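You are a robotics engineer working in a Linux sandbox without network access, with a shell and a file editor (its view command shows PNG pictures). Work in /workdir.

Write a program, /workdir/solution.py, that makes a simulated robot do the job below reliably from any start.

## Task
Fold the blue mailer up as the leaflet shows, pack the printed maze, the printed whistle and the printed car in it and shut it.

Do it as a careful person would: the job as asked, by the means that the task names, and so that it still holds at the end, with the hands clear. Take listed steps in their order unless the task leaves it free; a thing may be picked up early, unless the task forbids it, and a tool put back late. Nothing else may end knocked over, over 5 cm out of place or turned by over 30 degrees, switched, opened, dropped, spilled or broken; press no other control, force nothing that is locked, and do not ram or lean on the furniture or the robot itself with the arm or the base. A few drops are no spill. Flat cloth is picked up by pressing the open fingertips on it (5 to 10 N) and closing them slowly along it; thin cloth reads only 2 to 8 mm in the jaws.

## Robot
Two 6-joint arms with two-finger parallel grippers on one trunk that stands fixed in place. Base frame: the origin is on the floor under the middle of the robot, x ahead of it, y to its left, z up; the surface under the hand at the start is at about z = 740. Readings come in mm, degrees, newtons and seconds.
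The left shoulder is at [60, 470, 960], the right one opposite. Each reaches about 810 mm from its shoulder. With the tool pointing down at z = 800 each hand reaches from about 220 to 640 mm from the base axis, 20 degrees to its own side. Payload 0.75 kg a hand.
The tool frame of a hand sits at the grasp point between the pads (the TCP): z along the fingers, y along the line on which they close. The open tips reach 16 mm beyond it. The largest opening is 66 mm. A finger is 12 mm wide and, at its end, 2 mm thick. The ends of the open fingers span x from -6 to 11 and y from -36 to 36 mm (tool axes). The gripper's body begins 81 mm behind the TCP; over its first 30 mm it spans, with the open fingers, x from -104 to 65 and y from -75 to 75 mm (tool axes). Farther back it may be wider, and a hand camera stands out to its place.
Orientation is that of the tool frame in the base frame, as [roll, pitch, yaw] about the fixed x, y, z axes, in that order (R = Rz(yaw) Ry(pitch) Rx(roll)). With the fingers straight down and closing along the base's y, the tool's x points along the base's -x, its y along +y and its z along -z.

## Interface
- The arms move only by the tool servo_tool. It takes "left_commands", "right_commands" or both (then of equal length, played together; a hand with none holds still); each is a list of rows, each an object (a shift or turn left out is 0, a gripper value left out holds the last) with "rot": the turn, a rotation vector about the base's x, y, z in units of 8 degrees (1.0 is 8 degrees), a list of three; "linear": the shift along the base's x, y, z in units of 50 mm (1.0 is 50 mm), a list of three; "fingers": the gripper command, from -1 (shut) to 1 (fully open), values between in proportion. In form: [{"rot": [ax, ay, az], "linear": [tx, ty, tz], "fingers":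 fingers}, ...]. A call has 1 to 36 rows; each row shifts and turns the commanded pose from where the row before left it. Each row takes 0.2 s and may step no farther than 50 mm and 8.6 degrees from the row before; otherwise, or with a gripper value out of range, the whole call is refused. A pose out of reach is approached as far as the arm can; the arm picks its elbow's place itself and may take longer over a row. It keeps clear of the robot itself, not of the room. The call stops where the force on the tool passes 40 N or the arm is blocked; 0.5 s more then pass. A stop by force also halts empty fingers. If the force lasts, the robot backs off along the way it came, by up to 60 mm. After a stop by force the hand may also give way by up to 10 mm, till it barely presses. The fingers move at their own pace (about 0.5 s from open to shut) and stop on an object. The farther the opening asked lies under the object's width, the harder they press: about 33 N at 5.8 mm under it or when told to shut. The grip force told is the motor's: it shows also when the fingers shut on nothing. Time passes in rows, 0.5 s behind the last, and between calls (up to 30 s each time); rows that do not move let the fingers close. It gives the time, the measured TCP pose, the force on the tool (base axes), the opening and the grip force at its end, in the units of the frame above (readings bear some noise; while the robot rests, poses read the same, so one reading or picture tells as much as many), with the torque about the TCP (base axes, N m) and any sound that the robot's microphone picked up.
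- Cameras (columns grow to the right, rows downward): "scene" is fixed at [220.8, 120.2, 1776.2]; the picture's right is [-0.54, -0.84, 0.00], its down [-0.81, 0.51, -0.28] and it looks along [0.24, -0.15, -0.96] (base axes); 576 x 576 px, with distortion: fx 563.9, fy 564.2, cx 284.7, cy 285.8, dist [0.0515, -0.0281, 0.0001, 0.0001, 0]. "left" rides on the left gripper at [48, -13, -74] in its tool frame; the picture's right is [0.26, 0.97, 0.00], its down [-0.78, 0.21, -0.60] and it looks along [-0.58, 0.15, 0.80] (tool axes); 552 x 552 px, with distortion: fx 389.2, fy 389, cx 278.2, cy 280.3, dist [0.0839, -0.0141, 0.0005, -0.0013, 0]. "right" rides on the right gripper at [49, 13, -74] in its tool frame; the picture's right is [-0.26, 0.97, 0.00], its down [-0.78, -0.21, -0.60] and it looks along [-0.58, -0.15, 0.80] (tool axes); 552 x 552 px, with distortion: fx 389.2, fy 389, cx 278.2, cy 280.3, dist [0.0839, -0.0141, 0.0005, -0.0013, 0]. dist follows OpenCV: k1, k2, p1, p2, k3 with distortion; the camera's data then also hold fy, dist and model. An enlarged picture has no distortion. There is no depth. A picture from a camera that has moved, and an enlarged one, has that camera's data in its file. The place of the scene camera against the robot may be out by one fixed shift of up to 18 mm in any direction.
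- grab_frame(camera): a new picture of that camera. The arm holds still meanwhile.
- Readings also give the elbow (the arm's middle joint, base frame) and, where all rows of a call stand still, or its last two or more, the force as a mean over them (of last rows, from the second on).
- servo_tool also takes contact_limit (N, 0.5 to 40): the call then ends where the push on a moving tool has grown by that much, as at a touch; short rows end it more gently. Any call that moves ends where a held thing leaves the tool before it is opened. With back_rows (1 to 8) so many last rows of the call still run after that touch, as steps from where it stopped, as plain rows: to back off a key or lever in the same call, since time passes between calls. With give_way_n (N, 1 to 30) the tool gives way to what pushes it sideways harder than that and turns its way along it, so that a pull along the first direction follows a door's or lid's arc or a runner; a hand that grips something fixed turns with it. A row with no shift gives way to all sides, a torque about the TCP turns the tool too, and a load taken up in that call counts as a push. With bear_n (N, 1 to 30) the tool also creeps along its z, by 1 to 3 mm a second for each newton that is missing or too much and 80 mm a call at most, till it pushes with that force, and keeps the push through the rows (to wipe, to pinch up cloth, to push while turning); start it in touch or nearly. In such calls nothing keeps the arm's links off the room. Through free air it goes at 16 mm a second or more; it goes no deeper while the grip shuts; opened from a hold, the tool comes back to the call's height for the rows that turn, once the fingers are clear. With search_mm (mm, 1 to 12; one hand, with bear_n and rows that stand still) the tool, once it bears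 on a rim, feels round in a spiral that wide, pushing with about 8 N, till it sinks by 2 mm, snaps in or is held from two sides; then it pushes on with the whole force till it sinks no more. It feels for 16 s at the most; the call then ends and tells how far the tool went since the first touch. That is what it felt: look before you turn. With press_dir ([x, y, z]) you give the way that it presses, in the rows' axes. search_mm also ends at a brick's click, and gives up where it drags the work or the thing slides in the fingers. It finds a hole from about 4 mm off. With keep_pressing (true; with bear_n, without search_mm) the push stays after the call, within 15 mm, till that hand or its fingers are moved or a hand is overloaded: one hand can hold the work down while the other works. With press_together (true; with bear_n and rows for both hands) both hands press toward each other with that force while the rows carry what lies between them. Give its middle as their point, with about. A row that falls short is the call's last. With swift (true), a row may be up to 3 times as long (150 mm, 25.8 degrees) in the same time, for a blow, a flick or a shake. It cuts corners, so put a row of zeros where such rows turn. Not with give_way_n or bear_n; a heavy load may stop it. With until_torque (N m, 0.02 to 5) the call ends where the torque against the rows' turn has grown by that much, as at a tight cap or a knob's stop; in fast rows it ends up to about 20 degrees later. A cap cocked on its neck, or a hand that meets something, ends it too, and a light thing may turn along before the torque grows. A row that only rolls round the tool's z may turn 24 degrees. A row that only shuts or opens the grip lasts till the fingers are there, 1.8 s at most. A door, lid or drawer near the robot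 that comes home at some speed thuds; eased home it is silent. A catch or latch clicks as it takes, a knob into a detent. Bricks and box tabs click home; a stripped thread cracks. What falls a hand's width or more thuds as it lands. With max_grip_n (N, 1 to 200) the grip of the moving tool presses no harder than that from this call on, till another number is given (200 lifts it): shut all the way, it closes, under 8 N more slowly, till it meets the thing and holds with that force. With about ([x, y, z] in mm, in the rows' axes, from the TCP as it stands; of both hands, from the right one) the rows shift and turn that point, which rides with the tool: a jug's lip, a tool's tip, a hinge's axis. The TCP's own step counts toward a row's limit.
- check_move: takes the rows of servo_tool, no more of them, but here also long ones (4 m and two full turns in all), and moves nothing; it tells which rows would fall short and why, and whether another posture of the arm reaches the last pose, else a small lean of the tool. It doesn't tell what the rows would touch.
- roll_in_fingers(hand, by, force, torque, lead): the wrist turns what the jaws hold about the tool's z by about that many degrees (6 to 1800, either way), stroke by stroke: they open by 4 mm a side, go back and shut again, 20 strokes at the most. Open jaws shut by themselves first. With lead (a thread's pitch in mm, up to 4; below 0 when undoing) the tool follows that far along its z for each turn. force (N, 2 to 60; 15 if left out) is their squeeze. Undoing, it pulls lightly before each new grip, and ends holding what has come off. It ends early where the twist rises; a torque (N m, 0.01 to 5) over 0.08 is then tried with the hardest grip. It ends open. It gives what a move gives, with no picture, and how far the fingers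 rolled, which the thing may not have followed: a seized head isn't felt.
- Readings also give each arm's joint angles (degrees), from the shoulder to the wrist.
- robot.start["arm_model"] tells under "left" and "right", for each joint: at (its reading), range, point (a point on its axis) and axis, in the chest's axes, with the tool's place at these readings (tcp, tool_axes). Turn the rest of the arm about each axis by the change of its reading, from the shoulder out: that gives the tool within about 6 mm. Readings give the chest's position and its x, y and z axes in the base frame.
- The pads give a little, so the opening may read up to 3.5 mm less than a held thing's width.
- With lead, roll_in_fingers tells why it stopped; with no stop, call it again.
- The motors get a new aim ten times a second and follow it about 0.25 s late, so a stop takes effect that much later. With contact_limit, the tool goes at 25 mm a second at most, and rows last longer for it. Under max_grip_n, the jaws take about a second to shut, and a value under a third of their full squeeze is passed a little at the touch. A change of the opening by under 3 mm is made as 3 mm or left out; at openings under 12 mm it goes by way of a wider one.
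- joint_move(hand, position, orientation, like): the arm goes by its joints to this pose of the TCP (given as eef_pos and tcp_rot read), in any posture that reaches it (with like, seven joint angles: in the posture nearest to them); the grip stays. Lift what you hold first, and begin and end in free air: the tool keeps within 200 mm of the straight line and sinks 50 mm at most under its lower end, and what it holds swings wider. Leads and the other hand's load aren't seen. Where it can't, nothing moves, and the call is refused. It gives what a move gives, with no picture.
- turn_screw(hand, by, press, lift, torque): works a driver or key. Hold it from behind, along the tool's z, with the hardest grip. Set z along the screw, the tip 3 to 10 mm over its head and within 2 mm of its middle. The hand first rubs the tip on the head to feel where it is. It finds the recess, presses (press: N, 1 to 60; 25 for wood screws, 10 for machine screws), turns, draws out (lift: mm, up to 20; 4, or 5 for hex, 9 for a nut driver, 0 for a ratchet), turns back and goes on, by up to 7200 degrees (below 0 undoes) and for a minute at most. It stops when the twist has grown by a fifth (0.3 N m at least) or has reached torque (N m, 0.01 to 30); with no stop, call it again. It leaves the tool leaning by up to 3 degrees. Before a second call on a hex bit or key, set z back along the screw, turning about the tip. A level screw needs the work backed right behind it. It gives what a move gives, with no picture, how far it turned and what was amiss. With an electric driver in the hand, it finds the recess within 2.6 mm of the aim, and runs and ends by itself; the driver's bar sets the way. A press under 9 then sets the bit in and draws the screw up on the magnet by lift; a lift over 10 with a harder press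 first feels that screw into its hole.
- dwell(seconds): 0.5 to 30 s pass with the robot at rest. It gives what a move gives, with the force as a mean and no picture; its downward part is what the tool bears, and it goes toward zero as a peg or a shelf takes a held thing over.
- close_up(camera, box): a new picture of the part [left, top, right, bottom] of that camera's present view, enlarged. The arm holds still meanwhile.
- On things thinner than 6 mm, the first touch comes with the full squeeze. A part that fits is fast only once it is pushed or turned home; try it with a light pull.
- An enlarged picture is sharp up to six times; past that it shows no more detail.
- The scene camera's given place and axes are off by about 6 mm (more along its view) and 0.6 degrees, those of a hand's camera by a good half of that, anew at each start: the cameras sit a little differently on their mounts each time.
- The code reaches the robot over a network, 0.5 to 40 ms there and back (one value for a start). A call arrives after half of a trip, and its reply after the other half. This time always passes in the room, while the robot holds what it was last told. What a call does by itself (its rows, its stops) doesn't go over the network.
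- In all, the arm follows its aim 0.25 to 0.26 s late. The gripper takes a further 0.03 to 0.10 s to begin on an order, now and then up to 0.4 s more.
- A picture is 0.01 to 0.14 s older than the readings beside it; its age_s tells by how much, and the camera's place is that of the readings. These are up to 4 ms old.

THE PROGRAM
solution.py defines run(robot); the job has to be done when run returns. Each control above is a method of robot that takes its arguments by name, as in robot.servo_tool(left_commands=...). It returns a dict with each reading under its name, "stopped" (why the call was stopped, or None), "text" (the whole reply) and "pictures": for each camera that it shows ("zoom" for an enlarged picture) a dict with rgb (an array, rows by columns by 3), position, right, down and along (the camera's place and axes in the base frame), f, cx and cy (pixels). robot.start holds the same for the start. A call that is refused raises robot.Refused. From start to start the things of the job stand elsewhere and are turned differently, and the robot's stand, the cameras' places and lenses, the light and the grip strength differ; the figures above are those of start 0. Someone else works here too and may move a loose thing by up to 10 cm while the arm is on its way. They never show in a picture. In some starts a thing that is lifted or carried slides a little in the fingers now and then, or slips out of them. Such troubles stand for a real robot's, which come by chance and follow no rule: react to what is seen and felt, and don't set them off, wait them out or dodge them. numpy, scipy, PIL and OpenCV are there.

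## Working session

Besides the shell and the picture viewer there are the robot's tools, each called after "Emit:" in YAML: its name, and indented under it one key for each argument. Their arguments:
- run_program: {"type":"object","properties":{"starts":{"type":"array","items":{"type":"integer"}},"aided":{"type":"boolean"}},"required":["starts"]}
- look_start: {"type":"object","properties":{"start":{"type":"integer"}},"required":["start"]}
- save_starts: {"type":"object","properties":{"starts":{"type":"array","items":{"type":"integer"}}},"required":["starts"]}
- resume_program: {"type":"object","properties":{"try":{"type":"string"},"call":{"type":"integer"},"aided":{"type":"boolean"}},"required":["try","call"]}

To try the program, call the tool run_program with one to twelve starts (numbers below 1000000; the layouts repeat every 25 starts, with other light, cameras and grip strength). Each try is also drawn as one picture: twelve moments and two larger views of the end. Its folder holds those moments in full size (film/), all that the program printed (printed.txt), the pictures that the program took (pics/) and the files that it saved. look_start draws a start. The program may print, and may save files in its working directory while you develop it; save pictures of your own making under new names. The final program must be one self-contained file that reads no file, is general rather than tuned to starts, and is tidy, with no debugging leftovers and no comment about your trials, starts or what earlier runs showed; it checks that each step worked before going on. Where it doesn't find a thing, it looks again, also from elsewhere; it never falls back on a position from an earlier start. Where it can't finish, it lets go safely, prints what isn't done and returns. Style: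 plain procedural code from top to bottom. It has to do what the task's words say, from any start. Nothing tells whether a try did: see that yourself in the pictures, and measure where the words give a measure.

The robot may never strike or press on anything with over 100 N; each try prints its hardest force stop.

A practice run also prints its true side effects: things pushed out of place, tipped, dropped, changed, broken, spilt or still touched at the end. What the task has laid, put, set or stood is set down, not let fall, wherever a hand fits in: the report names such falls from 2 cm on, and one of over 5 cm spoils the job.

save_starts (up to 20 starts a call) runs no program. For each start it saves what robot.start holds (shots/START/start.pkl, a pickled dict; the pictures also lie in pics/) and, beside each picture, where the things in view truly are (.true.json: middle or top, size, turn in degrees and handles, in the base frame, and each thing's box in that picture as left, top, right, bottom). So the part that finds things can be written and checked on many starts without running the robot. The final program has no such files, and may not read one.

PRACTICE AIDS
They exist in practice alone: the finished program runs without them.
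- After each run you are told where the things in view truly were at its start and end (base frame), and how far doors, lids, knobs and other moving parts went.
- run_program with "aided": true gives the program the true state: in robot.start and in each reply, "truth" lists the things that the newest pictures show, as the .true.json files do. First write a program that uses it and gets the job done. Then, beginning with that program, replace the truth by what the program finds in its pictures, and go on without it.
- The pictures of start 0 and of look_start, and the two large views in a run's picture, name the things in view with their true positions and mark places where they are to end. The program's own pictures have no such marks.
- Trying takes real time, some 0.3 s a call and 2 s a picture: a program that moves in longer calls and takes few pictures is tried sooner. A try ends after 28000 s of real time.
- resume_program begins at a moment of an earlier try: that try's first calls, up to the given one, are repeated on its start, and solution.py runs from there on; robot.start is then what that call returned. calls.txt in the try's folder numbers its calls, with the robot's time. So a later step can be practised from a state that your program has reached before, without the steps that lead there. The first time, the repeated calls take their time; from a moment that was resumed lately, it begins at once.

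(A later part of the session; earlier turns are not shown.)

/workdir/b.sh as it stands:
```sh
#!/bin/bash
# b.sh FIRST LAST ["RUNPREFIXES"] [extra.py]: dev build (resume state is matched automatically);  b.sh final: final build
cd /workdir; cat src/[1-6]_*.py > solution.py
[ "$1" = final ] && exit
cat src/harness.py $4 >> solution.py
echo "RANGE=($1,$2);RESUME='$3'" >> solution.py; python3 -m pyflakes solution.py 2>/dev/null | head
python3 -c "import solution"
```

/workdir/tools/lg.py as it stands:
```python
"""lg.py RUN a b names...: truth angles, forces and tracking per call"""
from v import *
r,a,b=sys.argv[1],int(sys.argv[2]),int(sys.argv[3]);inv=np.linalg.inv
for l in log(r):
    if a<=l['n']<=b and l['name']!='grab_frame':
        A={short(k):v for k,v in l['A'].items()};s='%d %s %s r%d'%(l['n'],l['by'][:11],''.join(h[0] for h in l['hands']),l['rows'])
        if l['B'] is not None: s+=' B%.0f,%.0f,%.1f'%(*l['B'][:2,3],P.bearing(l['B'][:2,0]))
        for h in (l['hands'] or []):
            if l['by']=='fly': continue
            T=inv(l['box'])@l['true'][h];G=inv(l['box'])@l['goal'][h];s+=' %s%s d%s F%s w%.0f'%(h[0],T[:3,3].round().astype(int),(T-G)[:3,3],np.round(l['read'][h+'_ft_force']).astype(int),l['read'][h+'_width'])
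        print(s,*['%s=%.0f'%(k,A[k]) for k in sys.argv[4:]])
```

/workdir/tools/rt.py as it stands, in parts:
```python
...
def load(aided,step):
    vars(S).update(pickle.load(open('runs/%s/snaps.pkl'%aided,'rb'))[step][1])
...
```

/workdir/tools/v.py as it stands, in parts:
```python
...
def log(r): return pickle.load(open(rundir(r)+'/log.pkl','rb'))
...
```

View /workdir/view/m.png

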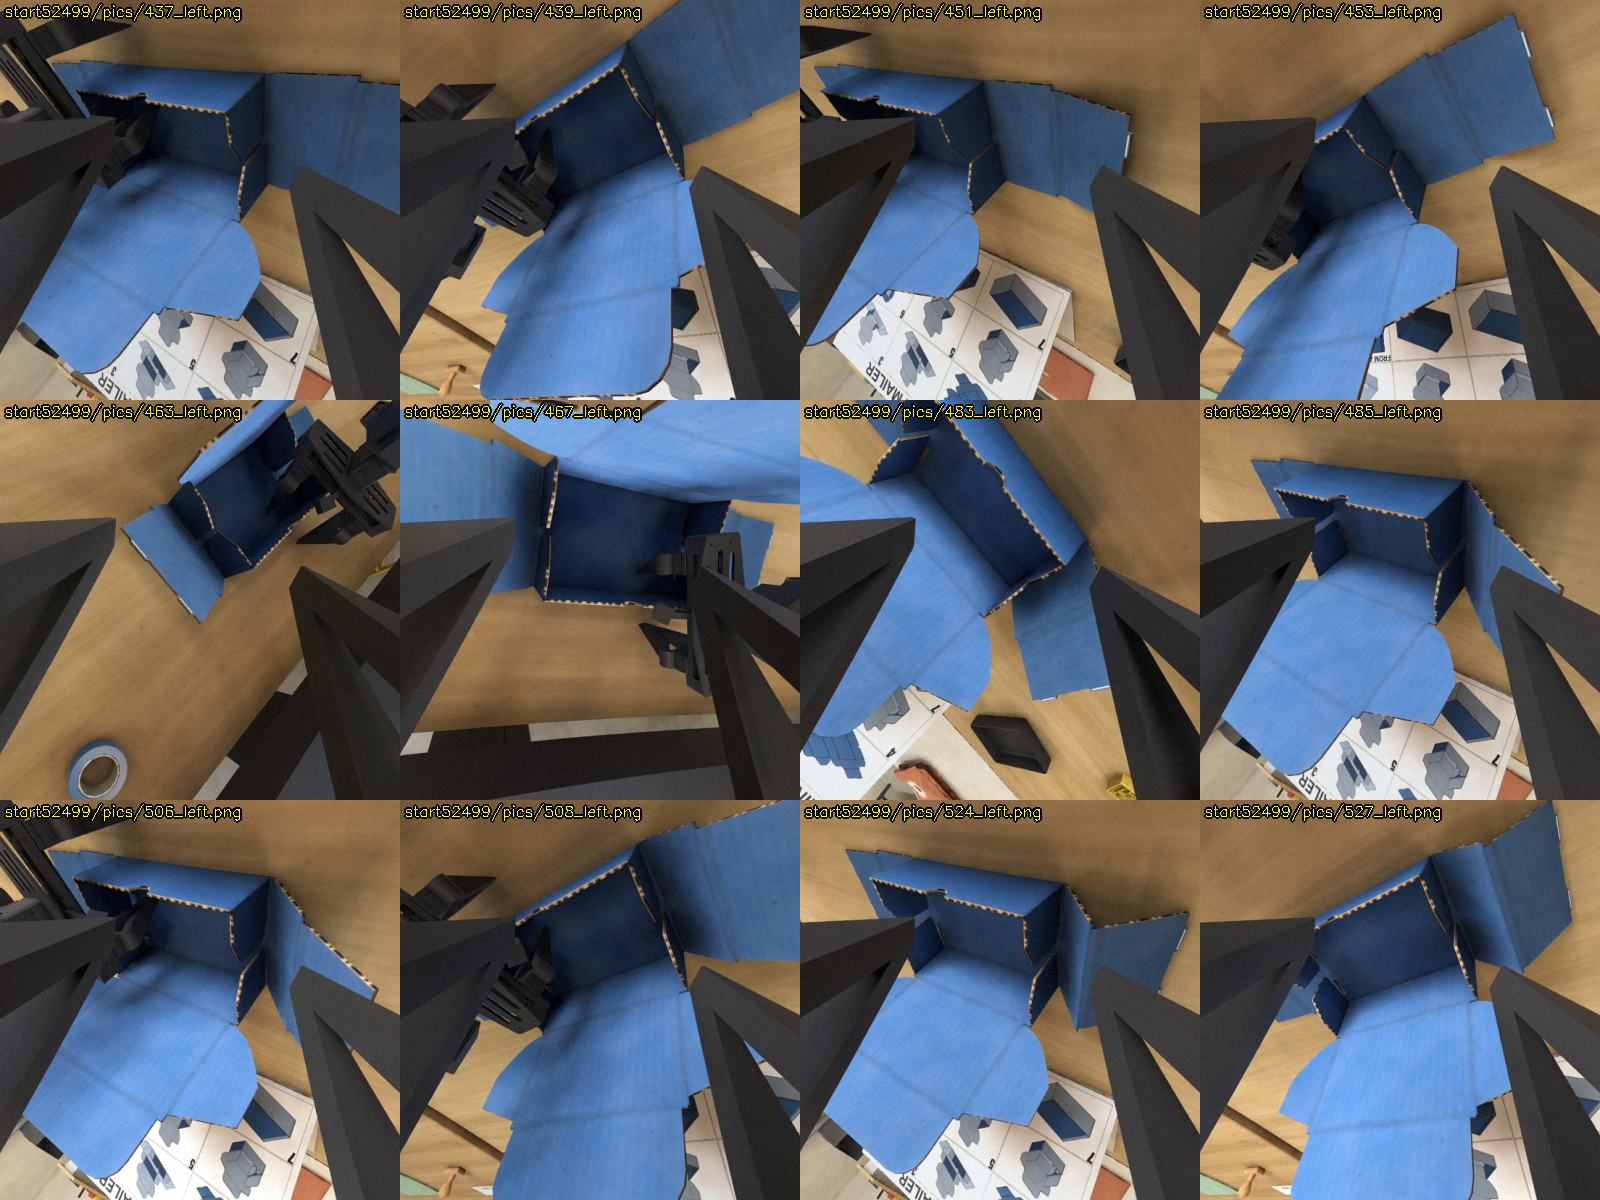

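```bash
cd /workdir && ./b.sh 0 9 && sed -n '/^def look/,/^def /p;/^def track/,/^def /p;/^def fit_quality/,/^def /p' src/3_vision.py src/4_fold.py
```

```text
def fit_quality(views, box, angles, names=NAMES):
    """The share of the expected edges that the pictures show, and how many were expected."""
    shown = expected = 0
    for view in views:
        edges = visible_edges(view, panel_frames(box, angles), names)
        match, in_view = edge_match(view, edges.pixels, edges.normals, slack_pixels(view, box, 2))
        shown, expected = shown + (match > 0.3).sum(), expected + in_view.sum()
    return shown / (expected + 5), expected


def track(views, ranges):
def track(views, ranges):
    """Update the box pose and the fold angles. ranges: panels that may have moved much, and between which angles."""
    moved = [n for name in ranges for n in carried_by(name)]
    steady = [name for name in NAMES if name not in moved]
    for searches in ([(12, 4, 3)], [(120, 32, 8), (9, 4, 3)]):
        box, angles = S.box, dict(S.angles)
        for search in searches:
            box = search_place(views, box, angles, steady, *search)
        for name, (low, high) in ranges.items():
            angles[name] = search_angle(views, box, angles, name, low, high)
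        box, angles = refine(views, box, angles)
        share, expected = fit_quality(views, box, angles)
        if share > 0.6 and expected > 30:
            S.box, S.angles = box, angles
            return True
    return False


def view_pose(hand, target, leaning, distance):
def look(hand, ranges=None):
    """See how the mailer stands, with one hand's camera from two places; if in doubt, look from elsewhere too."""
    views = []
    for distance in (300, 400):
        for tips in choose_views(hand, list(ranges or {}), distance):
            fly_out(hand, tips, OPEN)
            views.append(hand_view(hand))
        if track(views, ranges or {}):
            return
    raise Setback('the mailer is not where it was')


# ---------------------------------------------------------------- calibration on the flat blank

FINGER_LINES = np.array([[(8.5, 1.1, -0.1), (14.5, 14.4, -30.1)], [(6.1, -0.1, -1.6), (-4.9, 0.1, -2.5)],
                         [(-0.5, -0.25, -0.3), (-11.1, 2.7, -30.3)]])  # the outline of a finger near its tip
FINGER_INWARD = np.array([(-1, 0, 0), (0, 1, -1), (1, 1, 0)])
CALIBRATION_VIEWS = [((0, 0, 180), 330), ((25, -15, 235), 250), ((45, 5, 170), 240), ((15, 15, 120), 330),
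                     ((50, 0, 90), 260), ((30, 30, 45), 330), ((35, 15, 10), 260), ((10, 20, -10), 240)]


def find_blank():
```

Emit:
run_program:
  starts: [52499]
  aided: true

```text
start 52499: the program ran to its end; ended at 1292 s after 575 calls; force stops 1, the hardest at 40 N; side effects: order box is still touched; picture: runs/113_start52499/film.png
truly, at the start (base frame, mm): blue mailer middle [328.0, -103.0, 741.0], turned -77.0 degrees; printed maze middle [382.0, 198.0, 748.0], turned -179.0 degrees; blue mailer inside top [331.0, -103.0, 743.0], turned -77.0 degrees; printed whistle middle [546.0, 121.0, 748.0], turned -108.0 degrees; printed car middle [480.0, 216.0, 749.0], turned 171.0 degrees; transfer tape middle [285.0, 230.0, 750.0], turned -99.0 degrees; blue mailer front wall middle [239.0, -124.0, 741.0], turned to 0.0 degrees (shut 90.0, open 0.0); blue mailer right outer wall middle [356.0, -226.0, 741.0], turned to -0.0 degrees (shut 90.0, open 0.0); blue mailer left inner wall middle [283.0, 88.0, 741.0], turned to 0.0 degrees (shut 90.0, open 0.0); blue mailer back wall middle [417.0, -83.0, 741.0], turned to -0.0 degrees (shut 90.0, open 0.0); blue mailer right front ear middle [266.0, -237.0, 741.0], turned to -0.0 degrees (shut 90.0, open 0.0); blue mailer right wall top middle [364.0, -261.0, 741.0], turned to 0.0 degrees (shut 90.0, open 0.0); blue mailer left wall top middle [291.0, 54.0, 741.0], turned to 0.0 degrees (shut 90.0, open 0.0); blue mailer right back ear middle [442.0, -196.0, 741.0], turned to 0.0 degrees (shut 90.0, open 0.0); blue mailer left outer wall middle [299.0, 19.0, 741.0], turned to -0.0 degrees (shut 90.0, open 0.0); blue mailer right inner wall middle [372.0, -295.0, 741.0], turned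 to 0.0 degrees (shut 90.0, open 0.0)
truly, at the end (base frame, mm): blue mailer middle [400.0, -104.0, 741.0], turned -91.0 degrees; printed maze middle [538.0, 349.0, 748.0], turned -154.0 degrees; blue mailer inside top [404.0, -104.0, 743.0], turned -91.0 degrees; printed whistle middle [397.0, 343.0, 748.0], turned -20.0 degrees; printed car middle [459.0, 351.0, 749.0], turned -154.0 degrees; blue mailer front wall middle [341.0, -104.0, 774.0], turned to 89.6 degrees (shut 90.0, open 0.0); blue mailer right front ear middle [365.0, -200.0, 773.0], turned to 75.9 degrees (shut 90.0, open 0.0); blue mailer right outer wall middle [398.0, -230.0, 742.0], turned to 0.1 degrees (shut 90.0, open 0.0); blue mailer right back ear middle [435.0, -194.0, 775.0], turned to 90.9 degrees (shut 90.0, open 0.0); blue mailer right wall top middle [398.0, -266.0, 742.0], turned to 0.8 degrees (shut 90.0, open 0.0); blue mailer back wall middle [462.0, -105.0, 774.0], turned to 84.0 degrees (shut 90.0, open 0.0); blue mailer left front ear middle [368.0, -13.0, 773.0], turned to 87.4 degrees (shut 90.0, open 0.0); blue mailer right inner wall middle [397.0, -301.0, 743.0], turned to 0.8 degrees (shut 90.0, open 0.0); blue mailer left back ear middle [437.0, -15.0, 775.0], turned to 90.9 degrees (shut 90.0, open 0.0); blue mailer lid middle [471.0, -105.0, 863.0], turned to 0.5 degrees (shut 90.0, open 0.0); blue mailer right lid wing middle [470.0, -212.0, 864.0], turned to -0.0 degrees (shut 90.0, open 0.0)
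truly, parts that move: blue mailer front wall turns from 90 (shut) to 0 (open) degrees: 0 at the start, 0 to 149.1 on the way, 89.6 at the end; blue mailer right outer wall turns from 90 (shut) to 0 (open) degrees: -0 at the start, -0.1 to 9.4 on the way, 0.1 at the end; blue mailer left inner wall turns from 90 (shut) to 0 (open) degrees: 0 at the start, -25.8 to 34.8 on the way, -2.1 at the end; blue mailer back wall turns from 90 (shut) to 0 (open) degrees: -0 at the start, -0.1 to 141.2 on the way, 84 at the end; blue mailer right front ear turns from 90 (shut) to 0 (open) degrees: -0 at the start, -30.8 to 156.1 on the way, 75.9 at the end; blue mailer right wall top turns from 90 (shut) to 0 (open) degrees: 0 at the start, 0 to 1.1 on the way, 0.8 at the end; blue mailer left wall top turns from 90 (shut) to 0 (open) degrees: 0 at the start, -48.9 to 14.1 on the way, -18.1 at the end; blue mailer right back ear turns from 90 (shut) to 0 (open) degrees: 0 at the start, -42.9 to 153.4 on the way, 90.9 at the end
Not done: the tabs of the left side did not click home
```

```bash
cd /workdir && grep "cal " runs/113*/out.txt; sed -n '/== step 7/,$p' runs/113*/out.txt | cut -c1-170 | head -50
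```

```text
  cal misfit 0.61 [8, 8] [ 0.5 -0.3  0.4 -1.7  0.9 -1. ] [-0.9 -0.4  0.2  3.4  0.7  2.4]
== step 7 call 307 t 718 real 483
307 fold_ear left back
   320 see 0.89 401,-106,1.2 e-7,1,-0.0 wingR=26(-0)
   330 see 0.67 403,-102,1.2 e-4,5,0.0 earBL=90 wingR=26(-0)
330 fold_ear left front
   341 see 0.89 403,-105,1.4 e-5,3,0.2 earFL=89 wingR=26(-0)
== step 8 call 341 t 836 real 561
341 straighten back
   350 see 0.90 404,-104,1.2 e-4,3,-0.0 back=93 wingR=26(-0)
350 straighten front
   358 see 0.84 404,-103,1.4 e-4,4,0.2 front=90 wingR=26(-0)
358 pry_side left
   371 see 0.89 403,-105,1.0 e-5,2,-0.1 innerL=15 wingR=26(-0)
371 lift_side left
    close 376 lift_side l.rail/innerL=3
   383 see 0.82 402,-104,0.5 e-6,4,-0.5 outerL=47 topL=0(-12) innerL=-9(0) wingR=25(-0)
383 roll_side left
    close 386 roll_side l.cube/wingL=0
    386 STOP stopped in row 12 (right hand): the force on the tool passed its limit at 40 N (the readings are from after the stop); the commanded pose is now the measured
    SETBACK 386 roll_side stopped in row 12 (right hand): the force on the tool passed its limit at 40 N (the readings are from after the stop); the commanded pose is now
386 recover
   397 see 0.79 413,-64,-3.9 e-5,3,0.3 front=88 back=90(87) outerL=32(39) topL=0(-18) innerL=-10(-2) earFR=93(76) wingR=25(-0)
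397 pull
   408 see 0.76 393,-100,0.3 e-6,3,0.3 front=86 outerL=33(29) topL=0(-18) innerL=-11(-2) earFR=92(76) wingR=27(-0)
408 roll_side left
   419 see 0.85 395,-99,-0.0 e-4,4,0.0 outerL=36(39) topL=-0(-18) innerL=-14(-2) earFR=92(76) wingR=27(-0)
   445 see 0.81 396,-100,0.1 e-3,3,0.1 front=90 outerL=28 topL=83(-18) innerL=99(-2) earFR=92(76) wingR=27(-0)
445 roll_side left
   471 see 0.81 395,-101,-0.4 e-5,2,-0.1 back=85 outerL=24 topL=83(-18) innerL=100(-2) earFR=91(76) wingR=27(-0)
471 roll_side left
   497 see 0.79 395,-101,-0.3 e-4,3,0.0 outerL=28(22) topL=84(-18) innerL=100(-2) earFR=90(76) wingR=27(-0)
497 roll_side left
   523 see 0.78 395,-101,-0.2 e-4,3,0.2 outerL=26(22) topL=83(-19) innerL=99(-2) earFR=90(76) wingR=27(-0)
523 roll_side left
   549 see 0.79 395,-101,-0.5 e-4,3,-0.1 outerL=29(21) topL=84(-17) innerL=100(-2) earFR=89(76) wingR=27(-0)
549 roll_side left
   575 see 0.77 396,-101,-0.9 e-4,3,-0.2 outerL=32(21) topL=84(-18) innerL=100(-2) earFL=87 earFR=89(76) wingR=27(-0)
GIVEUP the tabs of the left side did not click home
```

```bash
cd /workdir && python3 tools/lg.py 113,52499 341 383 back lid wingL outerL topL innerL | grep -v "^[0-9]* \(fly\|bear\|hold\|retreat\|drag\)" | cut -c1-190; sed -n '/^def next_peak/,/^def fold_back/p;/^def straighten/,/^def flatten/p' src/4_fold.py; sed -n '/^WALL_U/,/^def panel_frames/p' src/1_model.py | sed -n '8,45p'
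cat > tools/sw.py <<'E'
import sys,glob,pickle,numpy as np
for p in sys.argv[1:]:
  for d in sorted(glob.glob('/workdir/runs/%s*/log.pkl'%p)):
    L=pickle.load(open(d,'rb'));s=''
    st=[l for l in L if l['by']=='straighten']
    for h in ('left','right'):
        ix=[l for l in L if l['by']=='lift_side' and (l['hands']==[h])]
        if not ix: continue
        a,b=ix[0]['A'],ix[-1]['A']
        s+=' | %s back %.1f lid %.1f wing %.0f -> top %.0f inner %.0f(%.0f) min %.0f'%(h[0],a['back'],a['lid'],a[h+' wing'],b[h+' top'],b[h+' inner'],a[h+' inner'],min(l['A'][h+' inner']+l['A'][h+' top'] for l in ix))
    if s: print(d.split('/')[-2][:16].ljust(16),'st %.0f'%st[0]['A']['back'] if st else '     ',s)
E
python3 tools/sw.py 086 087 094 095 100 110 113
```

```text
344 straighten l r5 B408,-107,1.2 l[110 117 126] d[ 1.9 -0.8  0.8] F[-10   5   4] w0 back=83 lid=0 wingL=0 outerL=0 topL=1 innerL=0
345 straighten l r7 B408,-107,1.2 l[ 60 119 126] d[3.8 1.  0.6] F[10 -5 -5] w0 back=92 lid=1 wingL=3 outerL=0 topL=1 innerL=0
346 straighten l r8 B408,-107,1.2 l[ 96 175 140] d[ 1.5 -0.4 -0.1] F[11 -5 -6] w0 back=92 lid=2 wingL=1 outerL=0 topL=1 innerL=0
352 straighten l r5 B408,-107,1.2 l[-83  62  46] d[3.2 0.4 1.3] F[-5 10  2] w0 back=92 lid=2 wingL=1 outerL=0 topL=1 innerL=0
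353 straighten l r6 B408,-107,1.2 l[-62  62  46] d[-0.3 -0.1  0.7] F[-7 12  4] w0 back=92 lid=2 wingL=1 outerL=0 topL=1 innerL=0
354 straighten l r7 B408,-107,1.2 l[-95  73 101] d[1.7 0.9 0.1] F[  5 -12  -3] w0 back=92 lid=2 wingL=1 outerL=0 topL=1 innerL=0
360 pry l r4 B408,-107,1.2 l[-16 206  10] d[ 1.6  2.  -2.3] F[-1  3  3] w66 back=92 lid=2 wingL=1 outerL=0 topL=1 innerL=0
361 pry l r3 B408,-107,1.2 l[-16 205   6] d[2.2 1.4 1. ] F[ 1 -1 12] w66 back=92 lid=2 wingL=1 outerL=0 topL=1 innerL=0
362 pry l r2 B408,-107,1.2 l[-16 205   5] d[2.2 1.5 0.8] F[ 2  0 18] w66 back=92 lid=2 wingL=1 outerL=0 topL=1 innerL=0
363 pry lr r7 B408,-107,1.2 l[-17 196   6] d[0.7 1.2 0.3] F[-12  22   9] w66 r[-67 -41   6] d[-3.8  4.2 -0.1] F[ 1 -5 29] w66 back=92 lid=2 wingL=1 outerL=0 topL=1 innerL=0
364 pry l r13 B408,-108,1.1 l[-17 181  47] d[ 1.3 -0.4  1.1] F[-2 11  1] w66 back=92 lid=2 wingL=1 outerL=-0 topL=13 innerL=27
365 pry  r0 B408,-107,1.1 back=92 lid=2 wingL=1 outerL=0 topL=14 innerL=35
366 pry lr r1 B408,-107,1.1 l[-17 185  48] d[1.4 1.2 0.1] F[ 6 -9 -5] w66 r[-67 -41   6] d[-3.9  4.2 -0.1] F[ 0  1 30] w66 back=92 lid=2 wingL=1 outerL=5 topL=6 innerL=23
367 pry l r7 B408,-107,1.1 l[-16 206  93] d[ 1.8  0.6 -0.9] F[ 7 -8 -4] w66 back=92 lid=2 wingL=1 outerL=0 topL=0 innerL=16
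373 lift_side l r4 B408,-108,1.1 l[ -7 229  38] d[ 2.7 -0.6 -1.1] F[-5  1  5] w66 back=92 lid=2 wingL=1 outerL=0 topL=0 innerL=16
374 lift_side l r28 B408,-108,1.2 l[ -6 137  40] d[ 4.   4.3 -4.6] F[-6  9  2] w66 back=92 lid=2 wingL=1 outerL=14 topL=2 innerL=17
375 lift_side l r9 B408,-108,1.1 l[ -7 105  72] d[ 3.2 -0.2  0.6] F[ 0  2 -7] w66 back=92 lid=2 wingL=1 outerL=54 topL=1 innerL=16
376 lift_side l r8 B408,-108,1.1 l[-6 74 80] d[ 4.   3.3 -0.2] F[-10  18   6] w66 back=92 lid=1 wingL=1 outerL=85 topL=-21 innerL=-20
377 lift_side  r0 B408,-108,0.9 back=92 lid=1 wingL=1 outerL=87 topL=-31 innerL=-17
378 lift_side l r8 B408,-108,1.0 l[ -8 111  68] d[ 2.3 -0.6  0.7] F[ 1 -2  1] w66 back=91 lid=1 wingL=1 outerL=49 topL=-15 innerL=-2
379 lift_side l r6 B408,-108,1.0 l[ -8 178 126] d[ 2.4 -0.6 -0.7] F[ 6 -6 -4] w66 back=91 lid=1 wingL=1 outerL=48 topL=-12 innerL=0
def next_peak(name, first, aim):
    """How far to bend a crease: first at the first go, and then farther by what it has stayed short of the aim."""
    S.peaks[name] = first if name not in S.peaks else S.peaks[name] + np.clip((aim - S.angles[name]) / 0.9, 0, 6)
    return S.peaks[name]


def fold_back():
def straighten(end):
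    """Nudge the front or back wall upright again; folding its ears leaves it leaning out."""
    hold('right', 'tray')
    if end == 'back':
        start, finish = (at('left', (u, 118, 125), (75, -10, 110)) for u in (108, 56))
    else:
        start, finish = (at('left', (u, 62, 45), (10, 20, 150)) for u in (-86, -62))
    fly('left', back(start, 50), 0)
    go('left', [start], 12)
    go('left', [finish], 8 if end == 'back' else 4)
    go('left', [blend(finish, start, 0.6), back(blend(finish, start, 0.6), 60)], 12)
    S.angles[end] = 88


def flatten_wing(hand):
def ring(corners, flip_u=1, flip_v=1):
    """Mirrored polygon, counter-clockwise."""
    corners = np.array(corners, float) * [flip_u, flip_v]
    return corners if cv2.contourArea(corners.astype(np.float32), True) > 0 else corners[::-1]


def both_halves(half):
    return ring(half + [(u, -v) for u, v in half[::-1]])


def list_panels():
    """name: (parent, point on the hinge, hinge axis, outline in the flat blank)"""
    panels = {
        'floor': (None, None, None, both_halves([(-59, 93.2), (59, 93.2)])),
        'front': ('floor', -WALL_U * U, V,
                  both_halves([(-59, 89.8), (-124, 89.8), (-124, 11), (-116.2, 7.8), (-113, 1)])),
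        'back': ('floor', WALL_U * U, -V, both_halves([(59, 89.8), (124, 89.8)])),
        'lid': ('back', LID_U * U, -V, both_halves([(124, 82.2), (238.6, 82.2)])),
        'tuck': ('lid', TUCK_U * U, -V, both_halves([(238.6, 78), (277, 78), (288, 75), (296, 67), (299, 56)])),
    }
    for side, s in SIDE.items():
        for name, parent, hinge, outline, flip_u in (
                ('outer', 'floor', WALL_W, [(-60.6, 93.2), (60.6, 93.2), (60.6, 158.4), (-60.6, 158.4)], 1),
                ('top', side + ' outer', 158.4, [(-56.6, 158.4), (56.6, 158.4), (56.6, 164.9), (-56.6, 164.9)], 1),
                ('inner', side + ' top', 164.9, [(-56.5, 164.9), (56.5, 164.9), (53.5, 229.3), (-53.5, 229.3)], 1),
                ('front ear', 'front', EAR_W, EAR, -1), ('back ear', 'back', EAR_W, EAR, 1),
                ('wing', 'lid', WING_W, WING, 1)):
            panels[side + ' ' + name] = (parent, s * hinge * V, s * U, ring(outline, flip_u, s))
    return panels


PANELS = list_panels()
NAMES = list(PANELS)
SLOTS = [ring(SLOT, a, b)[::-1] for a in (1, -1) for b in (1, -1)]
MAP_ORIGIN = np.array([130, 240])


def draw_blank():
086_start25      st 78  | l back 87.4 lid 1.5 wing 1 -> top 1 inner 17(17) min 17 | r back 88.0 lid -1.5 wing -3 -> top 1 inner 18(18) min 18
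086_start26      st 80  | l back 87.0 lid 1.4 wing 1 -> top 0 inner 19(20) min 19 | r back 88.0 lid -1.5 wing -4 -> top 1 inner 16(16) min 16
086_start27      st 78  | l back 87.5 lid 1.4 wing 1 -> top 1 inner 18(17) min 17 | r back 88.1 lid -1.5 wing -3 -> top 1 inner 17(17) min 17
086_start29      st 80  | l back 87.3 lid 1.4 wing 1 -> top 3 inner 16(16) min 18 | r back 88.1 lid -1.5 wing -4 -> top 1 inner 14(13) min 14
086_start31      st 80  | l back 87.9 lid 1.4 wing 1 -> top 5 inner 9(8) min 12 | r back 88.1 lid -1.5 wing -3 -> top 5 inner 8(8) min 12
086_start32      st 80  | l back 88.4 lid 1.4 wing 1 -> top 1 inner 16(16) min 16 | r back 88.2 lid -1.5 wing -3 -> top 1 inner 17(17) min 17
086_start33      st 78  | l back 87.7 lid 1.4 wing 1 -> top 1 inner 15(14) min 15 | r back 88.0 lid -1.5 wing -4 -> top 2 inner 14(13) min 14
086_start34      st 78  | l back 86.5 lid 1.4 wing 1 -> top 1 inner 14(14) min 15 | r back 88.0 lid -1.5 wing -3 -> top 1 inner 16(16) min 17
086_start35      st 80  | l back 87.5 lid 1.4 wing 1 -> top 5 inner 10(10) min 14 | r back 88.2 lid -1.4 wing -4 -> top 4 inner 13(13) min 16
086_start37      st 80  | l back 88.6 lid 1.4 wing 1 -> top 2 inner 13(12) min 13 | r back 88.1 lid -1.5 wing -3 -> top 1 inner 14(14) min 14
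086_start38      st 77  | l back 87.2 lid 1.0 wing 1 -> top 4 inner 10(9) min 12 | r back 88.0 lid -1.5 wing -3 -> top 5 inner 8(8) min 12
086_start40      st 78  | l back 87.0 lid 1.5 wing 1 -> top 4 inner 9(9) min 12 | r back 88.0 lid -1.5 wing -3 -> top 4 inner 10(9) min 12
087_start28      st 79  | l back 87.0 lid 1.4 wing 1 -> top 1 inner 14(14) min 14 | r back 88.0 lid -1.5 wing -3 -> top 1 inner 15(15) min 15
087_start30      st 78  | l back 87.0 lid 1.4 wing 1 -> top 1 inner 17(17) min 17 | r back 88.0 lid -1.4 wing -3 -> top 1 inner 16(15) min 16
087_start36      st 80  | l back 87.5 lid 1.4 wing 1 -> top 2 inner 13(12) min 13 | r back 88.2 lid -1.5 wing -3 -> top 1 inner 14(13) min 13
087_start39      st 78  | l back 87.2 lid 1.4 wing 1 -> top 1 inner 16(16) min 17 | r back 88.0 lid -1.5 wing -3 -> top 1 inner 15(15) min 15
087_start41      st 79  | l back 88.5 lid 1.4 wing 1 -> top 1 inner 16(16) min 16 | r back 88.3 lid -1.5 wing -3 -> top 1 inner 16(16) min 16
087_start42      st 78  | l back 86.8 lid 1.4 wing 1 -> top 5 inner 9(9) min 12 | r back 88.0 lid -1.4 wing -3 -> top 4 inner 10(9) min 12
087_start43      st 79  | l back 87.4 lid 1.4 wing 1 -> top 4 inner 9(8) min 12 | r back 88.0 lid -1.5 wing -3 -> top 3 inner 10(9) min 11
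087_start44      st 78  | l back 87.4 lid 0.9 wing 1 -> top 3 inner 10(10) min 12 | r back 88.0 lid -1.5 wing -3 -> top 2 inner 11(10) min 12
087_start45      st 81  | l back 89.2 lid 1.4 wing 1 -> top 2 inner 10(10) min 11 | r back 88.4 lid -1.5 wing -3 -> top 1 inner 14(12) min 12
087_start46      st 80  | l back 88.2 lid 1.4 wing 1 -> top 1 inner 14(13) min 14 | r back 88.1 lid -1.5 wing -3 -> top 1 inner 15(15) min 15
087_start47      st 78  | l back 87.8 lid 1.4 wing 1 -> top 1 inner 17(17) min 17 | r back 88.0 lid -1.5 wing -3 -> top 1 inner 17(17) min 17
087_start48      st 78  | l back 87.5 lid 1.4 wing 1 -> top 1 inner 18(18) min 18 | r back 88.0 lid -1.5 wing -3 -> top 1 inner 16(16) min 16
094_start10459   st 78  | l back 87.5 lid 1.4 wing 1 -> top 1 inner 18(18) min 18 | r back 88.2 lid -1.4 wing -3 -> top 1 inner 13(12) min 11
094_start12561   st 79  | l back 87.4 lid 1.4 wing 1 -> top 1 inner 16(16) min 17 | r back 88.0 lid -1.5 wing -3 -> top 1 inner 15(15) min 15
094_start13612   st 79  | l back 88.5 lid 1.4 wing 1 -> top 2 inner 10(9) min 11 | r back 88.2 lid -1.5 wing -3 -> top 3 inner 12(11) min 13
094_start14663   st 79  | l back 88.3 lid 1.4 wing 1 -> top 1 inner 17(18) min 18 | r back 88.1 lid -1.4 wing -3 -> top 1 inner 15(15) min 15
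094_start15714   st 78  | l back 86.7 lid 1.4 wing 1 -> top 1 inner 19(19) min 18 | r back 88.1 lid -1.4 wing -3 -> top 1 inner 17(17) min 17
094_start2051    st 79  | l back 87.3 lid 1.4 wing 1 -> top 5 inner 8(8) min 12 | r back 88.0 lid -1.5 wing -3 -> top 5 inner 8(8) min 11
094_start4153    st 77  | l back 86.0 lid 1.4 wing 1 -> top 1 inner 15(15) min 15 | r back 88.0 lid -1.5 wing -3 -> top 1 inner 16(15) min 16
094_start5204    st 80  | l back 87.3 lid 1.4 wing 1 -> top 1 inner 17(17) min 18 | r back 88.2 lid -1.5 wing -3 -> top 1 inner 16(16) min 16
095_start12561   st 80  | l back 87.5 lid 1.4 wing 1 -> top 1 inner 15(15) min 15 | r back 88.0 lid -1.5 wing -3 -> top 1 inner 15(15) min 16
095_start26      st 81  | l back 87.7 lid 1.4 wing 1 -> top 1 inner 16(16) min 16 | r back 88.3 lid -1.5 wing -3 -> top 1 inner 18(17) min 18
095_start35      st 81  | l back 88.2 lid 1.4 wing 1 -> top 4 inner 9(8) min 11 | r back 88.2 lid -1.5 wing -3 -> top 4 inner 11(10) min 13
095_start37      st 80  | l back 88.5 lid 1.5 wing 1 -> top 2 inner 12(12) min 13 | r back 88.4 lid -1.4 wing -3 -> top 1 inner 13(13) min 13
095_start40      st 78  | l back 86.7 lid 1.4 wing 1 -> top 4 inner 10(10) min 13 | r back 88.0 lid -1.5 wing -4 -> top 3 inner 9(9) min 11
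095_start44      st 78  | l back 87.5 lid 1.4 wing 1 -> top 3 inner 11(11) min 12 | r back 88.2 lid -1.5 wing -3 -> top 2 inner 11(11) min 12
100_start24122   st 79  | l back 86.6 lid 1.4 wing 1 -> top 3 inner 11(11) min 12
100_start28326   st 80  | l back 87.4 lid 1.5 wing 1 -> top 4 inner 9(8) min 12
110_start39887   st 79  | l back 88.2 lid 1.4 wing 1 -> top 1 inner 18(18) min 18 | r back 88.2 lid -1.5 wing -5 -> top 1 inner 17(17) min 16
113_start52499   st 83  | l back 92.0 lid 1.5 wing 1 -> top -12 inner 0(16) min -41
```

```bash
cd /workdir; cat b.sh; wc -l src/*.py
```

```text
#!/bin/bash
# b.sh FIRST LAST ["RUNPREFIXES"] [extra.py]: dev build (resume state is matched automatically);  b.sh final: final build
cd /workdir; cat src/[1-6]_*.py > solution.py
[ "$1" = final ] && exit
cat src/harness.py $4 >> solution.py
echo "RANGE=($1,$2);RESUME='$3'" >> solution.py; python3 -m pyflakes solution.py 2>/dev/null | head
python3 -c "import solution"
  228 src/1_model.py
  327 src/2_motion.py
  388 src/3_vision.py
  547 src/4_fold.py
  206 src/5_toys.py
  223 src/6_main.py
   91 src/harness.py
 2010 total
```

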